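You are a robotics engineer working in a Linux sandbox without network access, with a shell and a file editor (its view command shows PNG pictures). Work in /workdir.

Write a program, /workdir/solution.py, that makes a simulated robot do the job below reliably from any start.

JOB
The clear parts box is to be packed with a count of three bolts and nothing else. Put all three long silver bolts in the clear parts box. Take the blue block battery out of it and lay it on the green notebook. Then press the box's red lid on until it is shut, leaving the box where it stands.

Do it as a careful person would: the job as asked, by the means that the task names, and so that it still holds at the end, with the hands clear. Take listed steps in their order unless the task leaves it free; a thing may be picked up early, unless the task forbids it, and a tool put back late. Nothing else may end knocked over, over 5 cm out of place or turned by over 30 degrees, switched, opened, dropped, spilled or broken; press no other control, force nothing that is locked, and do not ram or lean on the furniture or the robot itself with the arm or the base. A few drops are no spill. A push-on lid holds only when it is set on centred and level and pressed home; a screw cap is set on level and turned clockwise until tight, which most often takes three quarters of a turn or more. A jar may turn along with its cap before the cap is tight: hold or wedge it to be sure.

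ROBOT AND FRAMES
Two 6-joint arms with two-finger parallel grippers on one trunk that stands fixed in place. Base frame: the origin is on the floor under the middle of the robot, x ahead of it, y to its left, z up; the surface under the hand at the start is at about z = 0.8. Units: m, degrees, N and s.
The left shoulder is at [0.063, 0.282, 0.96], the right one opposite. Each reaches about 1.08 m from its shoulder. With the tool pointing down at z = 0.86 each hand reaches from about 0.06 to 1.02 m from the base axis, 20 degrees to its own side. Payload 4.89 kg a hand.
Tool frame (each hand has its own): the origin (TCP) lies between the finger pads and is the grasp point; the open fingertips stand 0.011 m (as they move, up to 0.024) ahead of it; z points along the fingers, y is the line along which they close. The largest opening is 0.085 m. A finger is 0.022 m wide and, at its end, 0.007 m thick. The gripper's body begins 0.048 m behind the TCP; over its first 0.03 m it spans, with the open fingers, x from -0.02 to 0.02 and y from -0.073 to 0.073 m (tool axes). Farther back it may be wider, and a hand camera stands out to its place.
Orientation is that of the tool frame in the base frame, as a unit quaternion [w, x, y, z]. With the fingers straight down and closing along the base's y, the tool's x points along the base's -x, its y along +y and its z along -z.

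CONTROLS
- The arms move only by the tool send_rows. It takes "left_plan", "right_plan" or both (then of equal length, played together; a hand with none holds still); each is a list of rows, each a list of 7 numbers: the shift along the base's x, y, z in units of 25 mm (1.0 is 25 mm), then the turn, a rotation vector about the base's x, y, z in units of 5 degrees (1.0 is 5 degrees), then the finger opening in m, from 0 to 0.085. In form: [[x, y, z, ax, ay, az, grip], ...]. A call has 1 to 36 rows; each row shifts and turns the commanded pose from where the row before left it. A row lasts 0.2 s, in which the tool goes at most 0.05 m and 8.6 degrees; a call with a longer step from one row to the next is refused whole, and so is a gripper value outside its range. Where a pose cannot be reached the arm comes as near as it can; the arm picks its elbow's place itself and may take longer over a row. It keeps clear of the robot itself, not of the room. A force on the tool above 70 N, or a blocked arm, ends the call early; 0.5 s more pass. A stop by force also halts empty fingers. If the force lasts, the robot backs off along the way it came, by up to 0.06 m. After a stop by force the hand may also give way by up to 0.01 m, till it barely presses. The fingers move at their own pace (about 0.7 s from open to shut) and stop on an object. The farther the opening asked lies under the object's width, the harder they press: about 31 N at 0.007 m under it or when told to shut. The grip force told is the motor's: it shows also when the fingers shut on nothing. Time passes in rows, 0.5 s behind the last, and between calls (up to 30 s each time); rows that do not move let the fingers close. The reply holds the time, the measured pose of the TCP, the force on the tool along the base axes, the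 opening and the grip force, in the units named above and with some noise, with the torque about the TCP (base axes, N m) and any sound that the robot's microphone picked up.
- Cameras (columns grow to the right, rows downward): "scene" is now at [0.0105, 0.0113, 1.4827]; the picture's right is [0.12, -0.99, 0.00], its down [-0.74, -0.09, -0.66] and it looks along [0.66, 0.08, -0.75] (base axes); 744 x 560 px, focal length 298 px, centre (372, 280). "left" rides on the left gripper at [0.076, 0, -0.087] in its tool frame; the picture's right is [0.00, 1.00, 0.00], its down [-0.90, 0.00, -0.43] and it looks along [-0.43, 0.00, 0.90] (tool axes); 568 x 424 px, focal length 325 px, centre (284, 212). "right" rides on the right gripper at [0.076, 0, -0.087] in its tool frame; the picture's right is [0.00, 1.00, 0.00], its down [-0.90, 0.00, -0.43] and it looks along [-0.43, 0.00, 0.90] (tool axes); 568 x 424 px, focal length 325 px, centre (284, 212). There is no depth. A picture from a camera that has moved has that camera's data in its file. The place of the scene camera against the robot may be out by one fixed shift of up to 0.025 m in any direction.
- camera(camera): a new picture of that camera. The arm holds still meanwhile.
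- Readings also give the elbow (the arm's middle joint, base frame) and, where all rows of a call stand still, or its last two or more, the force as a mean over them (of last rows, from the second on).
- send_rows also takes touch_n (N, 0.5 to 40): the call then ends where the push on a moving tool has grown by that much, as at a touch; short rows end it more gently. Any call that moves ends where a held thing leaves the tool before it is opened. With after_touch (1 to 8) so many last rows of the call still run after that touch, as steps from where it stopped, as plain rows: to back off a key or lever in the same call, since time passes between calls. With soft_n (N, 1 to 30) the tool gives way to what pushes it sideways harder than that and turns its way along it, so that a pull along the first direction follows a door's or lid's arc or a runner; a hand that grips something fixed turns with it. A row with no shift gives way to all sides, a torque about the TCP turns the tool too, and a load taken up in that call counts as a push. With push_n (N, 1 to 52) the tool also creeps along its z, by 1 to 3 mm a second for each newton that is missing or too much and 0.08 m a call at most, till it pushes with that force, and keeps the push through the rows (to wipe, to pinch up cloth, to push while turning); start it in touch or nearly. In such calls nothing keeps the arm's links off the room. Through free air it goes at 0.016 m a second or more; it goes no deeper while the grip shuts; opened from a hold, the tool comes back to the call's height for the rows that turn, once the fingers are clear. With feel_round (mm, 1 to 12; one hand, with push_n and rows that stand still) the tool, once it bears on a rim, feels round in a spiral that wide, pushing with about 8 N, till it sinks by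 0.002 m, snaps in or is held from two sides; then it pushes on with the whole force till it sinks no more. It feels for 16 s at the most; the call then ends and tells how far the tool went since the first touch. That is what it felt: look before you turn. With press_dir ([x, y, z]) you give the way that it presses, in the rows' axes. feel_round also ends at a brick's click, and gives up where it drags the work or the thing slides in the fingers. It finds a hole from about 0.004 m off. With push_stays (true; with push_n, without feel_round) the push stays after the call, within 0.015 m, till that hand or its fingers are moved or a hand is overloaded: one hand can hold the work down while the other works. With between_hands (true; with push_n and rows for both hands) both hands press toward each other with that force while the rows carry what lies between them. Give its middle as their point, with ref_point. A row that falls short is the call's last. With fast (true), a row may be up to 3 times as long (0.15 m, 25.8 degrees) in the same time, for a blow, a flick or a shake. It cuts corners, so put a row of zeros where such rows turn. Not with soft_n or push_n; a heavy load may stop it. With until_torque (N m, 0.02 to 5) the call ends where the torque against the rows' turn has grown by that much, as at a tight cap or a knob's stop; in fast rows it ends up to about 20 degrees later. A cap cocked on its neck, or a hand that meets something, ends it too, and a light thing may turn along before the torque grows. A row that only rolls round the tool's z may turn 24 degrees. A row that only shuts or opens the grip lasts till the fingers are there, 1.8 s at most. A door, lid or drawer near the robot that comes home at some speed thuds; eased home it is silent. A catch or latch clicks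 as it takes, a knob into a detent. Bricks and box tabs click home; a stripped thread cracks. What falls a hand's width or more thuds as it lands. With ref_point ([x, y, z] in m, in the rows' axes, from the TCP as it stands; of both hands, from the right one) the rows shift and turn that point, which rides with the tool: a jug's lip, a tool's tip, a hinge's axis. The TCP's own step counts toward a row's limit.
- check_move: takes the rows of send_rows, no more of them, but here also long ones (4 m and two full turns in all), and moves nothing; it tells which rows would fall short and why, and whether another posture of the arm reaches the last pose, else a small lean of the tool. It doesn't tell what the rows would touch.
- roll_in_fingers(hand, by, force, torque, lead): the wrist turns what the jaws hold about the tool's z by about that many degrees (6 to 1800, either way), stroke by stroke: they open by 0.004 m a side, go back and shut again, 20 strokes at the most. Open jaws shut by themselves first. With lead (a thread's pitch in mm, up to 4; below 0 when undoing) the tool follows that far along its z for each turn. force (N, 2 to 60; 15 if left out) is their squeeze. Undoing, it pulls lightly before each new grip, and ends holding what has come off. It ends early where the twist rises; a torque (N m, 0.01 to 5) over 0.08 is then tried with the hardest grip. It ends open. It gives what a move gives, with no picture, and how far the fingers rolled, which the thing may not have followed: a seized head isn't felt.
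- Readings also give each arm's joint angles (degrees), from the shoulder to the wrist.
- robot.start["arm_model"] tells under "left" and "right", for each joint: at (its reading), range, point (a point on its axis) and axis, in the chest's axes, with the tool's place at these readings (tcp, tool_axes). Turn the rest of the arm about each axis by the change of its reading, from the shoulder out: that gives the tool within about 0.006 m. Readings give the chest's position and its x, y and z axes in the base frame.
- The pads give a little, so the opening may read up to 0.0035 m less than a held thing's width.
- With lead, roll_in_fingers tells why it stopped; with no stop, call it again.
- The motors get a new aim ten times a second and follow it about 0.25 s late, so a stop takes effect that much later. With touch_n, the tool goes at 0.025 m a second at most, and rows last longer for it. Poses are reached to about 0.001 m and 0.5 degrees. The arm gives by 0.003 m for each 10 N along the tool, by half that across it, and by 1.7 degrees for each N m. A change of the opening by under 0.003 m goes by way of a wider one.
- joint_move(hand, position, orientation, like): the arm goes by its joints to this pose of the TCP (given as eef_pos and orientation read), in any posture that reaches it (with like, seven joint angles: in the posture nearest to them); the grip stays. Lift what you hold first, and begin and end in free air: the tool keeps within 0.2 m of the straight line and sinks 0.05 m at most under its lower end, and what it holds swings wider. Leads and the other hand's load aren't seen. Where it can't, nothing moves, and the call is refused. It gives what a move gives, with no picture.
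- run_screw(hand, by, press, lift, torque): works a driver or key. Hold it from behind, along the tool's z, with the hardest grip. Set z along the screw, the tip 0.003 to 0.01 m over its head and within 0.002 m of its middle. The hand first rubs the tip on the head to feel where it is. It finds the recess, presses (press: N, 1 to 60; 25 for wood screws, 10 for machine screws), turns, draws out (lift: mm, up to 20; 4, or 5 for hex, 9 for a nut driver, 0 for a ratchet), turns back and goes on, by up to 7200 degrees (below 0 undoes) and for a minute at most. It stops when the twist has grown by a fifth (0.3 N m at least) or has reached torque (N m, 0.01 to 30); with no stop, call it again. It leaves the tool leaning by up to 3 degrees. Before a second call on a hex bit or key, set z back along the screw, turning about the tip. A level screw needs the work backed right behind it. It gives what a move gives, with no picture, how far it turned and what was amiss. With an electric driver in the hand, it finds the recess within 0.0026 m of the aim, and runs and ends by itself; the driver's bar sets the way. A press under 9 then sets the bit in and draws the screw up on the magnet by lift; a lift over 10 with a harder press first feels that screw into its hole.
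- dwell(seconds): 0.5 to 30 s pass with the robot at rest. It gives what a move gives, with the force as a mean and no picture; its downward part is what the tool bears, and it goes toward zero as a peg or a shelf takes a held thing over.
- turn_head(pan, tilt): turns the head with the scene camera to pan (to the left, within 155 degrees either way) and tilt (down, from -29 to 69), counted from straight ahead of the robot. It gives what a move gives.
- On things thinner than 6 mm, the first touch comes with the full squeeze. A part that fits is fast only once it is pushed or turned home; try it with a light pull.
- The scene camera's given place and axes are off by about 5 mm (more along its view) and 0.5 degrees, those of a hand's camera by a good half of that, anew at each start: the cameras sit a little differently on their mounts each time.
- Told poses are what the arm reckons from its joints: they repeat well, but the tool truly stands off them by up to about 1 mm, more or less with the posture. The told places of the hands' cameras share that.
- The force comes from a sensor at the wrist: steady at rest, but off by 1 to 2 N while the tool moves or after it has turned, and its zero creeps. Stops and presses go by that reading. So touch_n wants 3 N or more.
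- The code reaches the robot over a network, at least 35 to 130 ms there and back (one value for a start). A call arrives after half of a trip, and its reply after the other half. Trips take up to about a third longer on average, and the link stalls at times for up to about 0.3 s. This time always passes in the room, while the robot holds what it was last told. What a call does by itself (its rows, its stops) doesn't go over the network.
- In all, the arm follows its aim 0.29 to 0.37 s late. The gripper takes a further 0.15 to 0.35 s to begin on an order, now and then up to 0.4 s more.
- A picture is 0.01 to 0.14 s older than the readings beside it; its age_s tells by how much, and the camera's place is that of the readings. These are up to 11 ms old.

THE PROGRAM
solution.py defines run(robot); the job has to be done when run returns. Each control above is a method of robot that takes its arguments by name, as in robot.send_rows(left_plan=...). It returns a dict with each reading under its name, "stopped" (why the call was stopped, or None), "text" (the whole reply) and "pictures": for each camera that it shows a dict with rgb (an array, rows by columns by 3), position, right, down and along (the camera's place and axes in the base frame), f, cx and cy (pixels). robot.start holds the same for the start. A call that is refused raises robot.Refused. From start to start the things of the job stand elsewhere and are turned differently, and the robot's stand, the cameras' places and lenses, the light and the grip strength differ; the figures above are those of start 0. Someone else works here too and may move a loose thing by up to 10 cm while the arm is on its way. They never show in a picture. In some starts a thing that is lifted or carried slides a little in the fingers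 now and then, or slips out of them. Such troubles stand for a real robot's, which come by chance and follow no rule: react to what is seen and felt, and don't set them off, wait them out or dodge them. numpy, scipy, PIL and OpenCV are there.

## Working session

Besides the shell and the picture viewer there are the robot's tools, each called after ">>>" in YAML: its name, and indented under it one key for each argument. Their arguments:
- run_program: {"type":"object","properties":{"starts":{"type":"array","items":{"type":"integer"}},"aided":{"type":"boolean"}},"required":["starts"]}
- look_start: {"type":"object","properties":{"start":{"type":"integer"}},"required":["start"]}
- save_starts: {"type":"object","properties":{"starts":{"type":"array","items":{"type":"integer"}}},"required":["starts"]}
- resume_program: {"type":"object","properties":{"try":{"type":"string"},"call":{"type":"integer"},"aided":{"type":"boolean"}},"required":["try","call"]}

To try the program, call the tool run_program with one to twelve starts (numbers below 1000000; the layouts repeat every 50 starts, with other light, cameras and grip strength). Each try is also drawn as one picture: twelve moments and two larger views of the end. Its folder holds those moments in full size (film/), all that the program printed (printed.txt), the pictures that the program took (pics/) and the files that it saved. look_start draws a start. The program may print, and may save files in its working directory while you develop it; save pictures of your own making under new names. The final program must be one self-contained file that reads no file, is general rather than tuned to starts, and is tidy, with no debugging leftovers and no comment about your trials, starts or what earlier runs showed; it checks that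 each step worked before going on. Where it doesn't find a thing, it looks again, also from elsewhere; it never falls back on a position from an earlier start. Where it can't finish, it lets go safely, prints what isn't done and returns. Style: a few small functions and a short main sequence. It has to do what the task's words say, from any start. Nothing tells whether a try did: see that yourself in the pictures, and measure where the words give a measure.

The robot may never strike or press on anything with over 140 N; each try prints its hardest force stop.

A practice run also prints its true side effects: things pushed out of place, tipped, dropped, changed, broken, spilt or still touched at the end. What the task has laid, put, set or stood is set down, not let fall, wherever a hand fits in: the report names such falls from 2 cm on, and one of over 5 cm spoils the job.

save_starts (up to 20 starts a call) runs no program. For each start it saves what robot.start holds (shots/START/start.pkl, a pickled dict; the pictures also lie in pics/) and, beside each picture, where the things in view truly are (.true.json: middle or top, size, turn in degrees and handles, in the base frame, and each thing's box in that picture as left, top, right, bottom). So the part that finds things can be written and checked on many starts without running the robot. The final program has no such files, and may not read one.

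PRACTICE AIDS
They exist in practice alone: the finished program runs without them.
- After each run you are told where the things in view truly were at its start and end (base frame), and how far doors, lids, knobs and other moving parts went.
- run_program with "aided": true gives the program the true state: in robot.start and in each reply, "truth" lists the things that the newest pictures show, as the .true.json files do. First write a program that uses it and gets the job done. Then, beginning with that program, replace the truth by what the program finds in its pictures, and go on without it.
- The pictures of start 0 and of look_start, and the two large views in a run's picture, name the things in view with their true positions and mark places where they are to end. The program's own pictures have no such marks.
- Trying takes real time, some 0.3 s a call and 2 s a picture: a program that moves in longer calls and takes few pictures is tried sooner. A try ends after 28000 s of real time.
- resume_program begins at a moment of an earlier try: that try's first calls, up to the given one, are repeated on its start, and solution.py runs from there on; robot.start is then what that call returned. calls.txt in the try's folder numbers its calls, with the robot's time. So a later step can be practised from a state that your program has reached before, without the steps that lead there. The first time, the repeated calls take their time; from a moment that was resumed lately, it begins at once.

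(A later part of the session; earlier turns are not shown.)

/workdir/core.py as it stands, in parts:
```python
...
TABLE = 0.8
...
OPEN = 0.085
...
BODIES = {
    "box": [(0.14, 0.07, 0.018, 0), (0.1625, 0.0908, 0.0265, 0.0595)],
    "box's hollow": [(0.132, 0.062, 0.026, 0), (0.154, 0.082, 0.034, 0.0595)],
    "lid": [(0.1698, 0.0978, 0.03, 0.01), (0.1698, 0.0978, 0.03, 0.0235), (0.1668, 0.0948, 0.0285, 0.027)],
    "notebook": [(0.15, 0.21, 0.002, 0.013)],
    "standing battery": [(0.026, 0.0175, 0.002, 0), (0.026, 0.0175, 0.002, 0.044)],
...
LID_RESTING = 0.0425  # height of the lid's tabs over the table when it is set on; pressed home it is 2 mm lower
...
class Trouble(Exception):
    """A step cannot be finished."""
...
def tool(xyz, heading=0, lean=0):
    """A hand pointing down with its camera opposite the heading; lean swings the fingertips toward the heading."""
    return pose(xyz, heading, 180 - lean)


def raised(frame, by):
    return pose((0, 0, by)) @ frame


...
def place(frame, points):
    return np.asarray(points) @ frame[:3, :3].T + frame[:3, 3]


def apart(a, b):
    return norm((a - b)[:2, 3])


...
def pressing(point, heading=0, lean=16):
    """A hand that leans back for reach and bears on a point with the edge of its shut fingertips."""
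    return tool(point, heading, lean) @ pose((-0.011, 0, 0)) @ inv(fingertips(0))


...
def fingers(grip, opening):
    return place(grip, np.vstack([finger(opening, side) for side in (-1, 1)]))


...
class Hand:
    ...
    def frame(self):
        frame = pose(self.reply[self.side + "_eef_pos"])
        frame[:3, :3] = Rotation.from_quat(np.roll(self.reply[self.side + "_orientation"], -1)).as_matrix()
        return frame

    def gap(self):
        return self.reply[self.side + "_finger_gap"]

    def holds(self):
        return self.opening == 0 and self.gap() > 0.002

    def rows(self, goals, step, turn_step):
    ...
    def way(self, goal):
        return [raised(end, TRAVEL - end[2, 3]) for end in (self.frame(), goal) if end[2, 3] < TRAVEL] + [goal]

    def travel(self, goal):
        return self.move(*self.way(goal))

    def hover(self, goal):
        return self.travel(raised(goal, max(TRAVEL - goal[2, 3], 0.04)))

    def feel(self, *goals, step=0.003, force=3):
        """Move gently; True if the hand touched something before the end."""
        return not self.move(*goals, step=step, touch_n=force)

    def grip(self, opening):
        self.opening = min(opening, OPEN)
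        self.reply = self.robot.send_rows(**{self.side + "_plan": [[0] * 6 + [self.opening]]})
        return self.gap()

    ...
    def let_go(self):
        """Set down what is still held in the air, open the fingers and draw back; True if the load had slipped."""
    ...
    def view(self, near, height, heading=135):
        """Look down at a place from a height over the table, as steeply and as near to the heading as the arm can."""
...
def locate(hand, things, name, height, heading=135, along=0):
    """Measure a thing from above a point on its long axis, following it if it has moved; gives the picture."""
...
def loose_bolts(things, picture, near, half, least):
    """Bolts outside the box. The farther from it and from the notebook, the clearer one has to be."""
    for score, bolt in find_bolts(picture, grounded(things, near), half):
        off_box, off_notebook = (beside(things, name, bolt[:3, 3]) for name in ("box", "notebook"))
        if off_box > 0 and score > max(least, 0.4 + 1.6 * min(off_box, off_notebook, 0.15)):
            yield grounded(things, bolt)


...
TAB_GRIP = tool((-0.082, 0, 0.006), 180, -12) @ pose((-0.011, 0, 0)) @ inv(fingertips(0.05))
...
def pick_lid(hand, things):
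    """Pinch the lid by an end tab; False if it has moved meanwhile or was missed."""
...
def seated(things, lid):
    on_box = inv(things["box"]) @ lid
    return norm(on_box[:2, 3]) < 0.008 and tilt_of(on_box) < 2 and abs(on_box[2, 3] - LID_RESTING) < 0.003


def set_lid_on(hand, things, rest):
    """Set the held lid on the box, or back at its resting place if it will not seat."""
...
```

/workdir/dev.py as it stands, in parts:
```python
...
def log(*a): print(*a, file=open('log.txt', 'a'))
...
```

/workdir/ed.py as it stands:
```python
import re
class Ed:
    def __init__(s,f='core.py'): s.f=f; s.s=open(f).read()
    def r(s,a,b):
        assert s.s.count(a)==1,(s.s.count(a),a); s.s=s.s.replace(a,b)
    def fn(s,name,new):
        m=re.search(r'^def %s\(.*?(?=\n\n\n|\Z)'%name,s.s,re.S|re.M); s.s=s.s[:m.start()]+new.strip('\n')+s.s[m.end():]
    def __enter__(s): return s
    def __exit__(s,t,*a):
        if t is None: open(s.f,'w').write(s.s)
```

```bash
cd /workdir && cat tv.py | head -40; tail -n 75 runs/043_start117/log.txt | grep -v "^  t" | cut -c1-210
```

```text
from core import *
import core
from cam import shots,tile,save
import pickle,time,tr,sys
np.set_printoptions(suppress=True,precision=2,linewidth=200)
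NAMES={'box':'clear parts box','lid':'lid','notebook':'notebook','battery':'block battery','bolt':'long bolt'}
def true(T,name):
    r=[t for t in T if t['name']==NAMES[name]]
    if name=='bolt': return r
    if not r: return None
    t=r[0]; c=t['centre']
    return pose((c[0],c[1],{'lid':c[2]-0.018,'battery':c[2]-0.002}.get(name,0.8)),t['yaw'])
def err(f,t): return np.r_[(inv(t)@f)[:3,3]*1000,(yaw_of(f)-yaw_of(t)+90)%180-90]
def show(v): return np.r_[v[:3,3]*1000,Rotation.from_matrix(v[:3,:3]).as_euler('ZYX',degrees=True)].round(1)
class Fake:
    def __init__(s,x):
        s.x=x; s.start={'left_eef_pos':x[4],'left_orientation':np.roll(Rotation.from_matrix(x[5]).as_quat(),1),'left_finger_gap':x[6]}
    def camera(s,camera): return {'pictures':{'left':s.x[2]}}
def hand_of(x):
    h=Hand(Fake(x),'left')
    if len(x)>7: h.mount=x[7]
    return h
def draw(p,name,g,reach=8):
    im=np.uint8(np.nan_to_num(p.rgb)).copy(); pts,n,fo,_=edges(p,name,g,reach)
    cv2.polylines(im,[cv2.convexHull(np.int32(p.project(place(g,corners(BODIES[name])))))],True,(0,255,255))
    for u in fo: cv2.circle(im,tuple(np.int32(u).tolist()),2,(255,255,0),-1)
    return im
find_bolts -> [[0.7545 <922.1 248.1 807.0|152.0 0.0 0.0>] [0.6658 <893.9 227.1 807.0|108.0 0.0 0.0>] [0.2937 <845.0 221.4 807.0|52.0 0.0 0.0>] [0.2749 <830.4 384.0 807.0|44.0 0.0 0.0>] [0.1996 <847.8 138.3 807.
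  look #40 view<<genexpr>
find_bolts -> [[0.179 <663.4 138.0 816.0|60.0 0.0 0.0>] [0.1272 <585.5 128.1 816.0|44.0 0.0 0.0>]]
  look #41 view<<genexpr>
find_bolts -> [[0.6926 <921.7 248.3 803.0|148.0 0.0 0.0>] [0.558 <891.6 229.6 803.0|104.0 0.0 0.0>] [0.3215 <917.7 287.8 803.0|20.0 0.0 0.0>] [0.3194 <955.5 274.8 803.0|136.0 0.0 0.0>] [0.2217 <971.7 254.2 803.
  look #42 view<<genexpr>
find_bolts -> [[0.231 <576.0 127.9 803.0|44.0 0.0 0.0>] [0.2097 <537.1 89.0 803.0|44.0 0.0 0.0>] [0.03796 <516.7 67.5 803.0|40.0 0.0 0.0>] [-0.008743 <696.1 20.3 803.0|148.0 0.0 0.0>] [-0.1177 <724.9 2.3 803.0|
  look #43 view<<genexpr>
find_bolts -> [[0.6787 <918.6 249.7 803.0|152.0 0.0 0.0>] [0.6118 <845.3 221.8 803.0|60.0 0.0 0.0>] [0.3974 <857.2 172.3 803.0|140.0 0.0 0.0>] [0.3814 <818.2 231.0 803.0|84.0 0.0 0.0>] [0.379 <828.0 209.3 803.0
  look #44 view<confirm_bolt
find_bolts -> [[0.2895 <848.1 223.2 803.0|44.0 0.0 0.0>]]
  look #45 view<confirm_bolt
find_bolts -> [[0.2569 <843.2 226.8 803.0|44.0 0.0 0.0>]]
  look #46 view<<genexpr>
find_bolts -> [[0.7386 <892.2 228.6 803.0|104.0 0.0 0.0>] [0.6487 <918.9 249.3 803.0|148.0 0.0 0.0>] [0.6307 <844.8 221.4 803.0|56.0 0.0 0.0>] [0.3523 <881.7 151.7 803.0|28.0 0.0 0.0>] [0.3259 <850.8 217.4 803.
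  look #47 view<confirm_bolt
find_bolts -> [[0.2623 <848.4 223.5 803.0|44.0 0.0 0.0>]]
  look #48 view<confirm_bolt
find_bolts -> [[0.1683 <843.9 226.3 803.0|48.0 0.0 0.0>]]
  look #49 view<<genexpr>
find_bolts -> [[0.1983 <804.4 -90.1 803.0|44.0 0.0 0.0>] [-0.009766 <791.3 -111.2 803.0|48.0 0.0 0.0>]]
  look #50 view<<genexpr>
find_bolts -> [[0.6054 <1115.5 238.0 803.0|72.0 0.0 0.0>] [0.5498 <1112.3 213.1 803.0|96.0 0.0 0.0>] [0.2821 <1130.0 179.1 803.0|136.0 0.0 0.0>] [0.1708 <979.9 311.5 803.0|136.0 0.0 0.0>] [0.1641 <1169.4 291.0 
  look #51 view<<genexpr>
find_bolts -> [[0.1502 <803.2 -92.1 803.0|48.0 0.0 0.0>] [0.1285 <779.9 -119.7 803.0|52.0 0.0 0.0>]]
  look #52 view<<genexpr>
find_bolts -> [[0.6642 <846.2 224.9 803.0|60.0 0.0 0.0>] [0.6383 <895.3 230.0 803.0|108.0 0.0 0.0>] [0.5801 <847.8 186.9 803.0|120.0 0.0 0.0>] [0.465 <851.9 222.7 803.0|60.0 0.0 0.0>] [0.3889 <855.9 206.2 803.0
  look #53 view<confirm_bolt
find_bolts -> [[0.2473 <845.4 219.9 803.0|44.0 0.0 0.0>]]
  look #54 view<confirm_bolt
find_bolts -> [[0.2318 <857.6 231.7 803.0|44.0 0.0 0.0>] [0.2156 <839.5 221.2 803.0|52.0 0.0 0.0>]]
  look #55 view<<genexpr>
find_bolts -> [[0.7636 <921.2 249.4 803.0|148.0 0.0 0.0>] [0.7211 <895.3 224.4 803.0|108.0 0.0 0.0>] [0.6442 <843.5 221.7 803.0|56.0 0.0 0.0>] [0.2959 <789.8 324.3 803.0|40.0 0.0 0.0>] [0.272 <852.7 222.6 803.0
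  look #56 view<confirm_bolt
find_bolts -> [[0.2412 <850.0 225.1 803.0|44.0 0.0 0.0>]]
  look #57 view<confirm_bolt
find_bolts -> [[0.2503 <841.2 223.5 803.0|52.0 0.0 0.0>]]
  look #58 view<<genexpr>
find_bolts -> [[0.5094 <622.9 181.5 816.0|60.0 0.0 0.0>] [0.2714 <662.0 139.2 816.0|60.0 0.0 0.0>] [0.2665 <625.1 216.3 816.0|136.0 0.0 0.0>] [0.2524 <557.4 175.9 816.0|44.0 0.0 0.0>] [0.2184 <661.0 280.2 816.0
  look #59 view<confirm_bolt
find_bolts -> [[0.07782 <615.3 172.1 803.0|56.0 0.0 0.0>]]
  look #60 view<confirm_bolt
find_bolts -> []
  look #61 view<<genexpr>
find_bolts -> [[0.2746 <903.0 465.1 803.0|136.0 0.0 0.0>] [0.2604 <834.9 393.2 803.0|136.0 0.0 0.0>] [0.2292 <910.3 445.1 803.0|44.0 0.0 0.0>] [0.2197 <872.9 407.5 803.0|44.0 0.0 0.0>] [0.2153 <780.7 314.4 803.
  look #62 view<<genexpr>
find_bolts -> [[0.2366 <548.0 81.6 803.0|40.0 0.0 0.0>] [0.2015 <574.2 143.1 803.0|136.0 0.0 0.0>] [0.1839 <497.6 79.2 803.0|140.0 0.0 0.0>] [0.173 <543.5 168.8 803.0|44.0 0.0 0.0>] [0.1688 <531.7 185.2 803.0|1
  grip 0.0931 -> 0.0851 F [-3.  0.  1.]  
  look #63 view<experiment
cpu 32 shots 64
```

```bash
cd /workdir && python - <<'EOF'
from ed import Ed
with Ed() as e:
    e.r("TRAVEL = TABLE + 0.11  # height of the TCP at which the fingers clear the box",
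        "TRAVEL = TABLE + 0.115  # height of the TCP at which the fingers, with a bolt in them, clear the box")
    e.fn("confirm_bolt", '''
def confirm_bolt(hand, things, sighted):
    """The same bolt as measured from close above, or from aside where the box's rim hides it; else None."""
    aside = sighted + 0.08 * (sighted - things["box"]) / apart(sighted, things["box"])
    for near, heading in ((sighted, 110), (sighted, 20), (aside, 65)):
        for bolt in loose_bolts(things, hand.view(near, 0.22, heading), sighted, 0.016, 0.4):
            if abs(bolt[:3, 0] @ sighted[:3, 0]) > 0.95:
                return bolt
    return None
''')
    e.r("(0, -12, 12, -22, 22), (0, 180, 90, -90)))", "(0, 12, -12, 22, -22), (0, 180, 90, -90)))")
    e.r('''    half = BODIES[body][-1][3] / 2
    middle, target = place(battery, (0, 0, half)), place(things["notebook"], (0, 0, 0.022))
''', '''    middle, target = place(battery, (0, 0, BODIES[body][-1][3] / 2)), place(things["notebook"], (0, 0, 0.022))
''')
    e.r('''< 0.045, 2] += half + 0.01
''', '''< 0.045, 2] += 0.048  # clears the rim even after sliding down to the fingertips
''')
    e.r("hand.move(*way, raised(goal, 0.025))", "hand.move(*way, raised(goal, 0.035))")
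    e.r("self.mount, self.misses = np.eye(4), []", 'self.mount, self.misses, self.heard = np.eye(4), [], ""')
    e.r('''    def move(self, *goals''', '''    def send(self, rows, **options):
        self.reply = self.robot.send_rows(**{self.side + "_plan": rows}, **options)
        self.heard += str(self.reply.get("heard") or "")

    def move(self, *goals''')
    e.r('''            self.reply = self.robot.send_rows(**{self.side + "_plan": rows[first:first + 36]}, **options)
''', '''            self.send(rows[first:first + 36], **options)
''')
    e.r('''    def grip(self, opening):
        self.opening = min(opening, OPEN)
        self.reply = self.robot.send_rows(**{self.side + "_plan": [[0] * 6 + [self.opening]]})
''', '''    def grip(self, *openings):
        for opening in openings:
            self.opening = min(opening, OPEN)
            self.send([[0] * 6 + [self.opening]])
''')
    e.r('''    for opening in (0.056, 0.052):
        hand.grip(opening)
''', '''    hand.grip(0.056, 0.052)
''')
EOF
grep -n "def let_go" -A14 core.py; grep -n "def close_box" -A20 core.py
```

```text
375:    def let_go(self):
376-        """Set down what is still held in the air, open the fingers and draw back; True if the load had slipped."""
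377-        if self.aloft and self.holds():
378-            self.feel(raised(self.frame(), TABLE - self.frame()[2, 3]), step=0.005)
379-        slipped = self.load is not None and not self.holds()
380-        if slipped:
381-            print(f"The {self.load} slipped out of the fingers.")
382-        self.load = None
383-        self.grip(self.gap() + 0.008)
384-        self.hover(self.frame())
385-        return slipped
386-
387-    def look(self, blanked=(-1, 1)):
388-        """A picture from the hand's camera, with the fingers on the given sides blanked out."""
389-        picture = Picture(self.robot.camera(camera=self.side)["pictures"][self.side], self.mount)
744:def close_box(hand, things):
745-    rest, snapped, presses = things["lid"], False, 0
746-    for _ in range(12):
747-        locate(hand, things, "lid", 0.33, -135)
748-        if seated(things, things["lid"]):
749-            if snapped or presses > 1 and things["lid"][2, 3] < TABLE + LID_RESTING - 0.001:
750-                return
751-            snapped, presses = press_lid(hand, things), presses + 1
752-            continue
753-        if apart(things["lid"], things["box"]) > 0.14:
754-            locate(hand, things, "box", 0.29, -135)
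755-        if pick_lid(hand, things):
756-            set_lid_on(hand, things, rest)
757-            things["lid"] = hand.frame() @ inv(TAB_GRIP)
758-        hand.let_go()
759-    raise Trouble("the lid did not snap shut")
760-
761-
762-STEPS = [("finding the things", survey), ("putting the bolts in the box", pack_bolts),
763-         ("laying the battery on the notebook", move_battery), ("shutting the lid", close_box),
764-         ("checking the battery", lambda hand, things: move_battery(hand, things, laid=True))]
```

```bash
cd /workdir && python - <<'EOF'
from ed import Ed
with Ed() as e:
    e.r('self.mount, self.misses, self.heard = np.eye(4), [], ""', 'self.mount, self.misses, self.heard_snap = np.eye(4), [], False')
    e.r('self.heard += str(self.reply.get("heard") or "")', 'self.heard_snap |= "snap" in str(self.reply.get("heard"))')
    e.r('''        self.load = None
        self.grip(self.gap() + 0.008)
''', '''        self.load, gap = None, self.gap()
        easing = [gap - 0.004, gap] if self.holds() and gap > 0.01 else []
        self.grip(*easing, gap + 0.008)
''')
    e.fn("press_lid", '''
def press_lid(hand, things):
    """Press the lid's middle with the shut fingers."""
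    goal, hand.opening = pressing(place(things["lid"], (0, 0, 0.023))), 0
    hand.travel(raised(goal, 0.02))
    hand.feel(raised(goal, -0.024), step=0.002, force=35)
    hand.hover(goal)
''')
    e.fn("close_box", '''
def close_box(hand, things):
    """The box is shut when the lid has been pressed and was heard to snap or is seen to have sunk."""
    rest, presses = things["lid"], 0
    for _ in range(12):
        locate(hand, things, "lid", 0.33, -135)
        if hand.heard_snap or seated(things, things["lid"]):
            sunk = things["lid"][2, 3] < TABLE + LID_RESTING - 0.001
            if (presses > 0 and hand.heard_snap) or (presses > 1 and sunk):
                return
            press_lid(hand, things)
            presses += 1
            continue
        if apart(things["lid"], things["box"]) > 0.14:
            locate(hand, things, "box", 0.29, -135)
        if pick_lid(hand, things):
            set_lid_on(hand, things, rest)
            things["lid"] = hand.frame() @ inv(TAB_GRIP)
        hand.let_go()
    raise Trouble("the lid did not snap shut")
''')
EOF
cat core.py dev.py > solution.py; python -c "import solution"; sed -n 256,392p runs/044_start62/log.txt | grep -E "TRUE lid|fit lid|pick_lid|seated|grip 0.0000|TOUCH|carry" | cut -c1-130
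```

```text
fit lid -> [1 <571.2 -279.6 799.1|62.5 0.1 -0.0>]
fit lid -> [1 <571.6 -279.1 799.7|62.6 0.1 -0.5>]
seated <571.6 -279.1 799.7|62.6 0.1 -0.5> -> False
  look #40 pick_lid<g
fit lid -> [1 <571.7 -279.2 799.7|-117.4 -0.1 0.5>]
  t312 feel <616.4 -193.3 833.1|62.4 -10.7 5.2> err [ 0.3 -0.3  9.8] gap 0.0648 F [-0.  0.  1.] TOUCH 
pick_lid -> False
fit lid -> [1 <571.9 -279.0 799.5|62.6 0.2 -0.4>]
seated <571.9 -279.0 799.5|62.6 0.2 -0.4> -> False
  look #43 pick_lid<g
fit lid -> [1 <571.8 -279.6 799.5|-117.4 -0.2 0.4>]
  t342 feel <616.1 -193.1 824.5|62.8 -11.1 5.0> err [-0.2  0.2  1.6] gap 0.0653 F [ 0. -1.  0.] TOUCH 
  grip 0.0000 -> 0.05 F [-1.  0.  2.]  
pick_lid -> True
      TRUE lid [0.571, -0.279, 0.911] -117.0 0
  look #44 carry_lid<g
fit lid -> [1 <571.5 -279.5 892.4|-117.4 -0.0 0.5>]
carry_lid -> None
  t358 feel <662.4 -234.6 829.1|-77.4 6.6 -3.1> err [-0.6  0.2 29.1] gap 0.05 F [-0.  0.  2.] TOUCH 
      TRUE lid [0.642, -0.143, 0.83] 102.0 9
fit lid -> [1 <644.7 -140.9 811.8|101.8 -3.8 -9.3>]
seated <644.7 -140.9 811.8|-78.2 3.8 9.3> -> False
  look #47 pick_lid<g
fit lid -> [1 <645.3 -141.2 811.9|-78.1 3.8 9.3>]
  grip 0.0000 -> 0.05 F [ 1. -0.  0.]  
pick_lid -> True
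      TRUE lid [0.642, -0.142, 0.912] 102.0 9
  look #48 carry_lid<g
fit lid -> [1 <645.0 -140.6 894.2|-77.9 3.9 8.2>]
carry_lid -> None
  t398 feel <676.4 -217.8 830.5|-83.3 9.5 -4.6> err [-0.6  0.4 30.5] gap 0.05 F [-0. -0.  1.] TOUCH 
      TRUE lid [0.667, -0.124, 0.827] -83.0 5
fit lid -> [1 <667.3 -122.1 808.2|96.9 -5.0 1.3>]
seated <667.3 -122.1 808.2|-83.1 5.0 -1.3> -> False
  look #51 pick_lid<g
fit lid -> [1 <667.2 -122.4 808.1|-83.0 5.0 -1.3>]
  grip 0.0000 -> 0.05 F [0. 1. 0.]  
pick_lid -> True
      TRUE lid [0.667, -0.124, 0.913] -83.0 5
  look #52 carry_lid<g
fit lid -> [1 <667.2 -122.3 894.6|-83.0 5.7 -0.6>]
      TRUE lid [0.803, 0.024, 0.903] 67.0 4
  look #53 carry_lid<g
fit lid -> [1 <803.6 22.9 884.9|66.7 4.9 -0.4>]
carry_lid -> <87.9 0.9 50.0|-179.9 0.2 -17.4>
  t442 feel <763.0 -64.4 863.8|-113.3 16.2 -7.4> err [-0.  -0.2  4.1] gap 0.05 F [-0. -0.  3.] TOUCH 
seated <803.2 26.0 843.0|66.5 -0.4 -0.2> -> True
      TRUE lid [0.802, 0.026, 0.861] 67.0 0
fit lid -> [1 <802.9 26.1 841.3|66.6 0.2 -0.9>]
seated <802.9 26.1 841.3|66.6 0.2 -0.9> -> True
      TRUE lid [0.802, 0.026, 0.859] 67.0 0
fit lid -> [1 <802.4 26.0 840.4|66.8 0.1 -0.6>]
seated <802.4 26.0 840.4|66.8 0.1 -0.6> -> True
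```

```bash
cd /workdir && sed -n 256,345p runs/044_start62/log.txt | grep -v "TRUE" | cut -c1-150
```

```text
  t293 move <606.9 -232.2 1023.7|-160.3 4.7 -14.2> err [ 0.   1.  -2.6] gap 0.0848 F [ 1.  4. -3.]  
  look #37 view<locate
fit lid -> [1 <571.2 -279.6 799.1|62.5 0.1 -0.0>]
  t296 move <523.6 -297.0 1025.7|-159.8 5.3 -14.1> err [ 0.3  0.  -0.6] gap 0.0848 F [ 1.  4. -2.]  
  look #38 view<locate
fit lid -> [1 <571.6 -279.1 799.7|62.6 0.1 -0.5>]
seated <571.6 -279.1 799.7|62.6 0.1 -0.5> -> False
  t299 move <763.4 -12.0 986.5|-135.0 10.3 -10.4> err [0.1 0.3 0.2] gap 0.0848 F [ 1.  4. -2.]  
  look #39 view<locate
fit box -> [0.9895 <800.3 24.0 800.0|65.5 0.0 0.0>]
choose_grip -> [<616.1 -192.9 823.3|62.5 -11.0 5.1> 0.065]
  t306 move <614.9 -191.9 911.2|62.5 -11.3 5.1> err [-1.2  1.   1.2] gap 0.0648 F [-0.  1. -1.]  
  look #40 pick_lid<g
fit lid -> [1 <571.7 -279.2 799.7|-117.4 -0.1 0.5>]
  t309 feel <616.2 -193.2 854.2|62.5 -10.8 5.1> err [ 0.3 -0.4  0.9] gap 0.0648 F [0. 0. 1.]  
  t312 feel <616.4 -193.3 833.1|62.4 -10.7 5.2> err [ 0.3 -0.3  9.8] gap 0.0648 F [-0.  0.  1.] TOUCH 
  grip 0.0560 -> 0.0565 F [-1.  0.  4.]  
  grip 0.0520 -> 0.0527 F [-0. -1.  4.]  
pick_lid -> False
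  grip 0.0607 -> 0.0605 F [-0.  0. -1.]  
  t318 move <616.2 -193.3 907.4|62.5 -10.9 5.2> err [ 0.3 -0.2 -2.6] gap 0.0605 F [-0. -0. -1.]  
  t326 move <523.6 -295.7 1025.6|-159.8 5.0 -14.1> err [-0.2  0.8 -0.7] gap 0.0853 F [ 1.  3. -3.]  
  look #41 view<locate
fit lid -> [1 <571.9 -279.0 799.5|62.6 0.2 -0.4>]
seated <571.9 -279.0 799.5|62.6 0.2 -0.4> -> False
  t329 move <764.4 -11.5 985.6|-135.4 10.6 -10.4> err [ 0.1  0.5 -0.7] gap 0.0853 F [ 1.  3. -3.]  
  look #42 view<locate
fit box -> [1 <800.2 24.3 800.0|65.5 0.0 0.0>]
choose_grip -> [<616.4 -192.7 822.9|62.5 -11.0 5.2> 0.065]
  t336 move <616.9 -191.8 909.9|62.8 -11.1 5.4> err [ 0.5  0.9 -0.1] gap 0.0653 F [-0. -0. -0.]  
  look #43 pick_lid<g
fit lid -> [1 <571.8 -279.6 799.5|-117.4 -0.2 0.4>]
  t339 feel <615.7 -193.1 854.0|62.7 -11.1 5.0> err [-0.4  0.1  1.1] gap 0.0653 F [ 0. -0.  0.]  
  t342 feel <616.1 -193.1 824.5|62.8 -11.1 5.0> err [-0.2  0.2  1.6] gap 0.0653 F [ 0. -1.  0.] TOUCH 
  grip 0.0560 -> 0.0565 F [-1. -1.  1.]  
  grip 0.0520 -> 0.0525 F [-0. -0.  0.]  
  grip 0.0000 -> 0.05 F [-1.  0.  2.]  
pick_lid -> True
  t349 move <616.2 -192.8 918.2|62.7 -11.0 5.3> err [ 0.1  0.4 -0.5] gap 0.05 F [ 0.  0. -0.]  
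  look #44 carry_lid<g
fit lid -> [1 <571.5 -279.5 892.4|-117.4 -0.0 0.5>]
  t354 move <663.0 -234.8 919.9|-76.9 6.2 -3.0> err [-13.6  11.6  -1.2] gap 0.05 F [ 1.  2. -2.]  
carry_lid -> None
  t358 feel <662.4 -234.6 829.1|-77.4 6.6 -3.1> err [-0.6  0.2 29.1] gap 0.05 F [-0.  0.  2.] TOUCH 
  grip 0.0580 -> 0.0575 F [ 0. -0. -0.]  
  t361 move <662.7 -234.8 910.1|-77.4 6.1 -3.2> err [ 0.3 -0.3  0.1] gap 0.0575 F [0. 0. 0.]  
  t364 move <609.2 -178.6 1026.7|-134.9 10.7 -10.5> err [0.5 0.3 0.4] gap 0.0853 F [ 0.  1. -1.]  
  look #45 view<locate
fit lid -> [1 <644.7 -140.9 811.8|101.8 -3.8 -9.3>]
seated <644.7 -140.9 811.8|-78.2 3.8 9.3> -> False
  t366 move <763.7 -12.4 985.5|-134.8 10.7 -10.7> err [-0.5 -0.7 -0.8] gap 0.0853 F [-0.  1. -0.]  
  look #46 view<locate
fit box -> [0.9947 <803.0 26.6 800.0|66.6 0.0 0.0>]
choose_grip -> [<621.5 -48.4 841.6|100.5 -6.3 -10.6> 0.065]
  t374 move <620.4 -49.4 910.5|100.6 -6.2 -10.5> err [-1.1 -1.   0.5] gap 0.0653 F [-1. -2.  2.]  
  look #47 pick_lid<g
fit lid -> [1 <645.3 -141.2 811.9|-78.1 3.8 9.3>]
  t377 feel <617.7 -52.4 871.5|100.4 -6.3 -10.4> err [ 0.1 -0.8  0.3] gap 0.0653 F [-0.  0.  1.]  
  t380 feel <621.7 -49.3 842.5|100.4 -6.3 -10.4> err [-0.2 -0.6  0.8] gap 0.0653 F [ 0. -0. -0.]  
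  grip 0.0560 -> 0.0565 F [ 0. -0.  0.]  
  grip 0.0520 -> 0.0525 F [ 1. -0.  0.]  
  grip 0.0000 -> 0.05 F [ 1. -0.  0.]  
pick_lid -> True
  t387 move <621.3 -48.3 924.4|100.9 -6.2 -10.5> err [ 0.   0.1 -0.7] gap 0.05 F [ 0. -0. -1.]  
  look #48 carry_lid<g
fit lid -> [1 <645.0 -140.6 894.2|-77.9 3.9 8.2>]
  t393 move <677.0 -218.2 919.2|-83.2 9.1 -4.8> err [-8.4 27.9 -0.1] gap 0.05 F [ 2.  3. -2.]  
carry_lid -> None
  t398 feel <676.4 -217.8 830.5|-83.3 9.5 -4.6> err [-0.6  0.4 30.5] gap 0.05 F [-0. -0.  1.] TOUCH 
  grip 0.0580 -> 0.0575 F [-0. -0.  0.]  
  t400 move <677.0 -218.0 910.1|-83.3 8.9 -4.7> err [-0.3  0.1  0.1] gap 0.0575 F [-0. -0. -0.]  
  t403 move <633.6 -158.6 1026.4|-134.9 10.7 -10.6> err [0.1 0.5 0.1] gap 0.0853 F [ 0.  0. -1.]  
  look #49 view<locate
fit lid -> [1 <667.3 -122.1 808.2|96.9 -5.0 1.3>]
seated <667.3 -122.1 808.2|-83.1 5.0 -1.3> -> False
  t406 move <766.6 -9.7 985.7|-135.2 10.5 -10.8> err [-0.4 -0.3 -0.6] gap 0.0853 F [0. 0. 0.]  
  look #50 view<locate
fit box -> [1 <802.6 26.4 800.0|66.8 0.0 0.0>]
```

```bash
cd /workdir && cat > e62.py <<'EOF'
def experiment(robot):
    hand = Hand(robot, "left")
    Hand(robot, "right").travel(tool((0.35, -0.55, 1.1)))
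    hand.travel(tool((0.6162, -0.1928, 0.9182), 62.7, 12))
    goal = tool((0.6766, -0.2464, 0.921), -114.5, 12)
    log(robot.check_move(left_plan=hand.rows([goal], 0.025, 7))['text'])
    hand.move(goal, step=0.025); log(hand.reply['text'])
    for g in (tool((0.526, -0.366, 0.823), -117.5, 12), tool((0.53, -0.32, 1.025), -135, 15), tool((0.45, -0.35, 0.823), -135, 12)):
        log(robot.check_move(left_plan=hand.rows(hand.way(g), 1, 60))['text'])
EOF
cat core.py dev.py e62.py > solution.py
```

```text
(no output)
```

>>> run_program:
  starts: [62]
  aided: true

```text
start 62: the program ran to its end; ended at 14 s after 7 calls; force stops 0; side effects: none; picture: runs/049_start62/film.png
truly, at the start (base frame, m): long bolt middle [0.749, -0.08, 0.817], turned -141.0 degrees; clear parts box middle [0.94, 0.12, 0.83], turned -135.0 degrees; long bolt middle [0.826, -0.016, 0.817], turned -141.0 degrees; long bolt middle [0.698, -0.018, 0.817], turned -141.0 degrees; block battery middle [0.916, 0.095, 0.828], turned -135.0 degrees; notebook middle [0.763, -0.016, 0.806], turned -50.0 degrees; hand brush middle [0.533, -0.169, 0.818], turned -132.0 degrees; lid middle [0.654, -0.216, 0.818], turned -135.0 degrees; pliers middle [0.709, -0.327, 0.808], turned -143.0 degrees
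truly, at the end (base frame, m): clear parts box middle [0.94, 0.12, 0.83], turned -135.0 degrees; long bolt middle [0.826, -0.016, 0.817], turned -141.0 degrees; long bolt middle [0.698, -0.018, 0.817], turned -141.0 degrees; block battery middle [0.916, 0.095, 0.828], turned -135.0 degrees; notebook middle [0.763, -0.016, 0.806], turned -50.0 degrees; lid middle [0.654, -0.216, 0.818], turned -135.0 degrees; pliers middle [0.709, -0.327, 0.808], turned -143.0 degrees; hand brush middle [0.533, -0.169, 0.818], turned -132.0 degrees; cross screwdriver middle [0.859, -0.18, 0.815], turned -131.0 degrees; black fan lead middle [0.872, -0.369, 0.802]; insulating tape middle [0.714, -0.502, 0.809], turned -135.0 degrees; red fan lead middle [1.004, -0.348, 0.802]; spare servo middle [0.997, -0.085, 0.821], turned -150.0 degrees; fan rotor middle [0.983, -0.46, 0.848], turned to 0.0 degrees (shut 0.0, open 360.0); test fan middle [0.983, -0.46, 0.844], turned -135.0 degrees; top tool cabinet drawer middle [0.67, -0.175, 0.537], slid to 0.0 (shut 0.0, open 0.315)
truly, parts that move: top tool cabinet drawer slides from 0 (shut) to 315 (open) mm: 0 at the start, 0 to 0 on the way, 0 at the end; fan rotor turns from 0 (shut) to 360 (open) degrees: 0 at the start, 0 to 0 on the way, 0 at the end
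```

```bash
cd /workdir && cut -c1-600 runs/049_start62/log.txt | grep -v "^right\|^chest"
```

```text
  t3 move <348.7 -549.5 1099.2|0.0 0.2 -0.1> err [-1.3  0.5 -0.8] gap 0.0853 F [-0.  0.  0.]  
  t7 move <616.2 -192.9 918.3|62.8 10.7 -5.4> err [ 0.  -0.1  0.1] gap 0.0853 F [ 0. -0.  1.]  
every row is in reach
  t13 move <676.4 -247.7 921.0|-114.6 -11.0 5.0> err [-0.2 -1.3  0. ] gap 0.0853 F [ 1.  1. -1.]  
clock: 13.3
left_eef_pos: [0.6764, -0.2477, 0.921]
left_orientation: [0.057, 0.837, 0.537, -0.088]
left_force: [0.6, 1.2, -1.2]
left_wrist_torque: [-0.34, 0.07, 0.08]
left_finger_gap: 0.0853
left_gripper_force: 0.1
left_joint angles: [35.7, 66.3, 0.0, 20.4, 89.0, 78.2, -78.7]
left_elbow: [0.3721, 0.1882, 1.1311]
left joints allow a turn about the tool's z of: [90.0, -250.0]
head pan, tilt: [4.0, 31.7]
every row is in reach
every row is in reach
every row is in reach
cpu 0 shots 0
```

```bash
cd /workdir && cat core.py dev.py > solution.py
```

```text
(no output)
```

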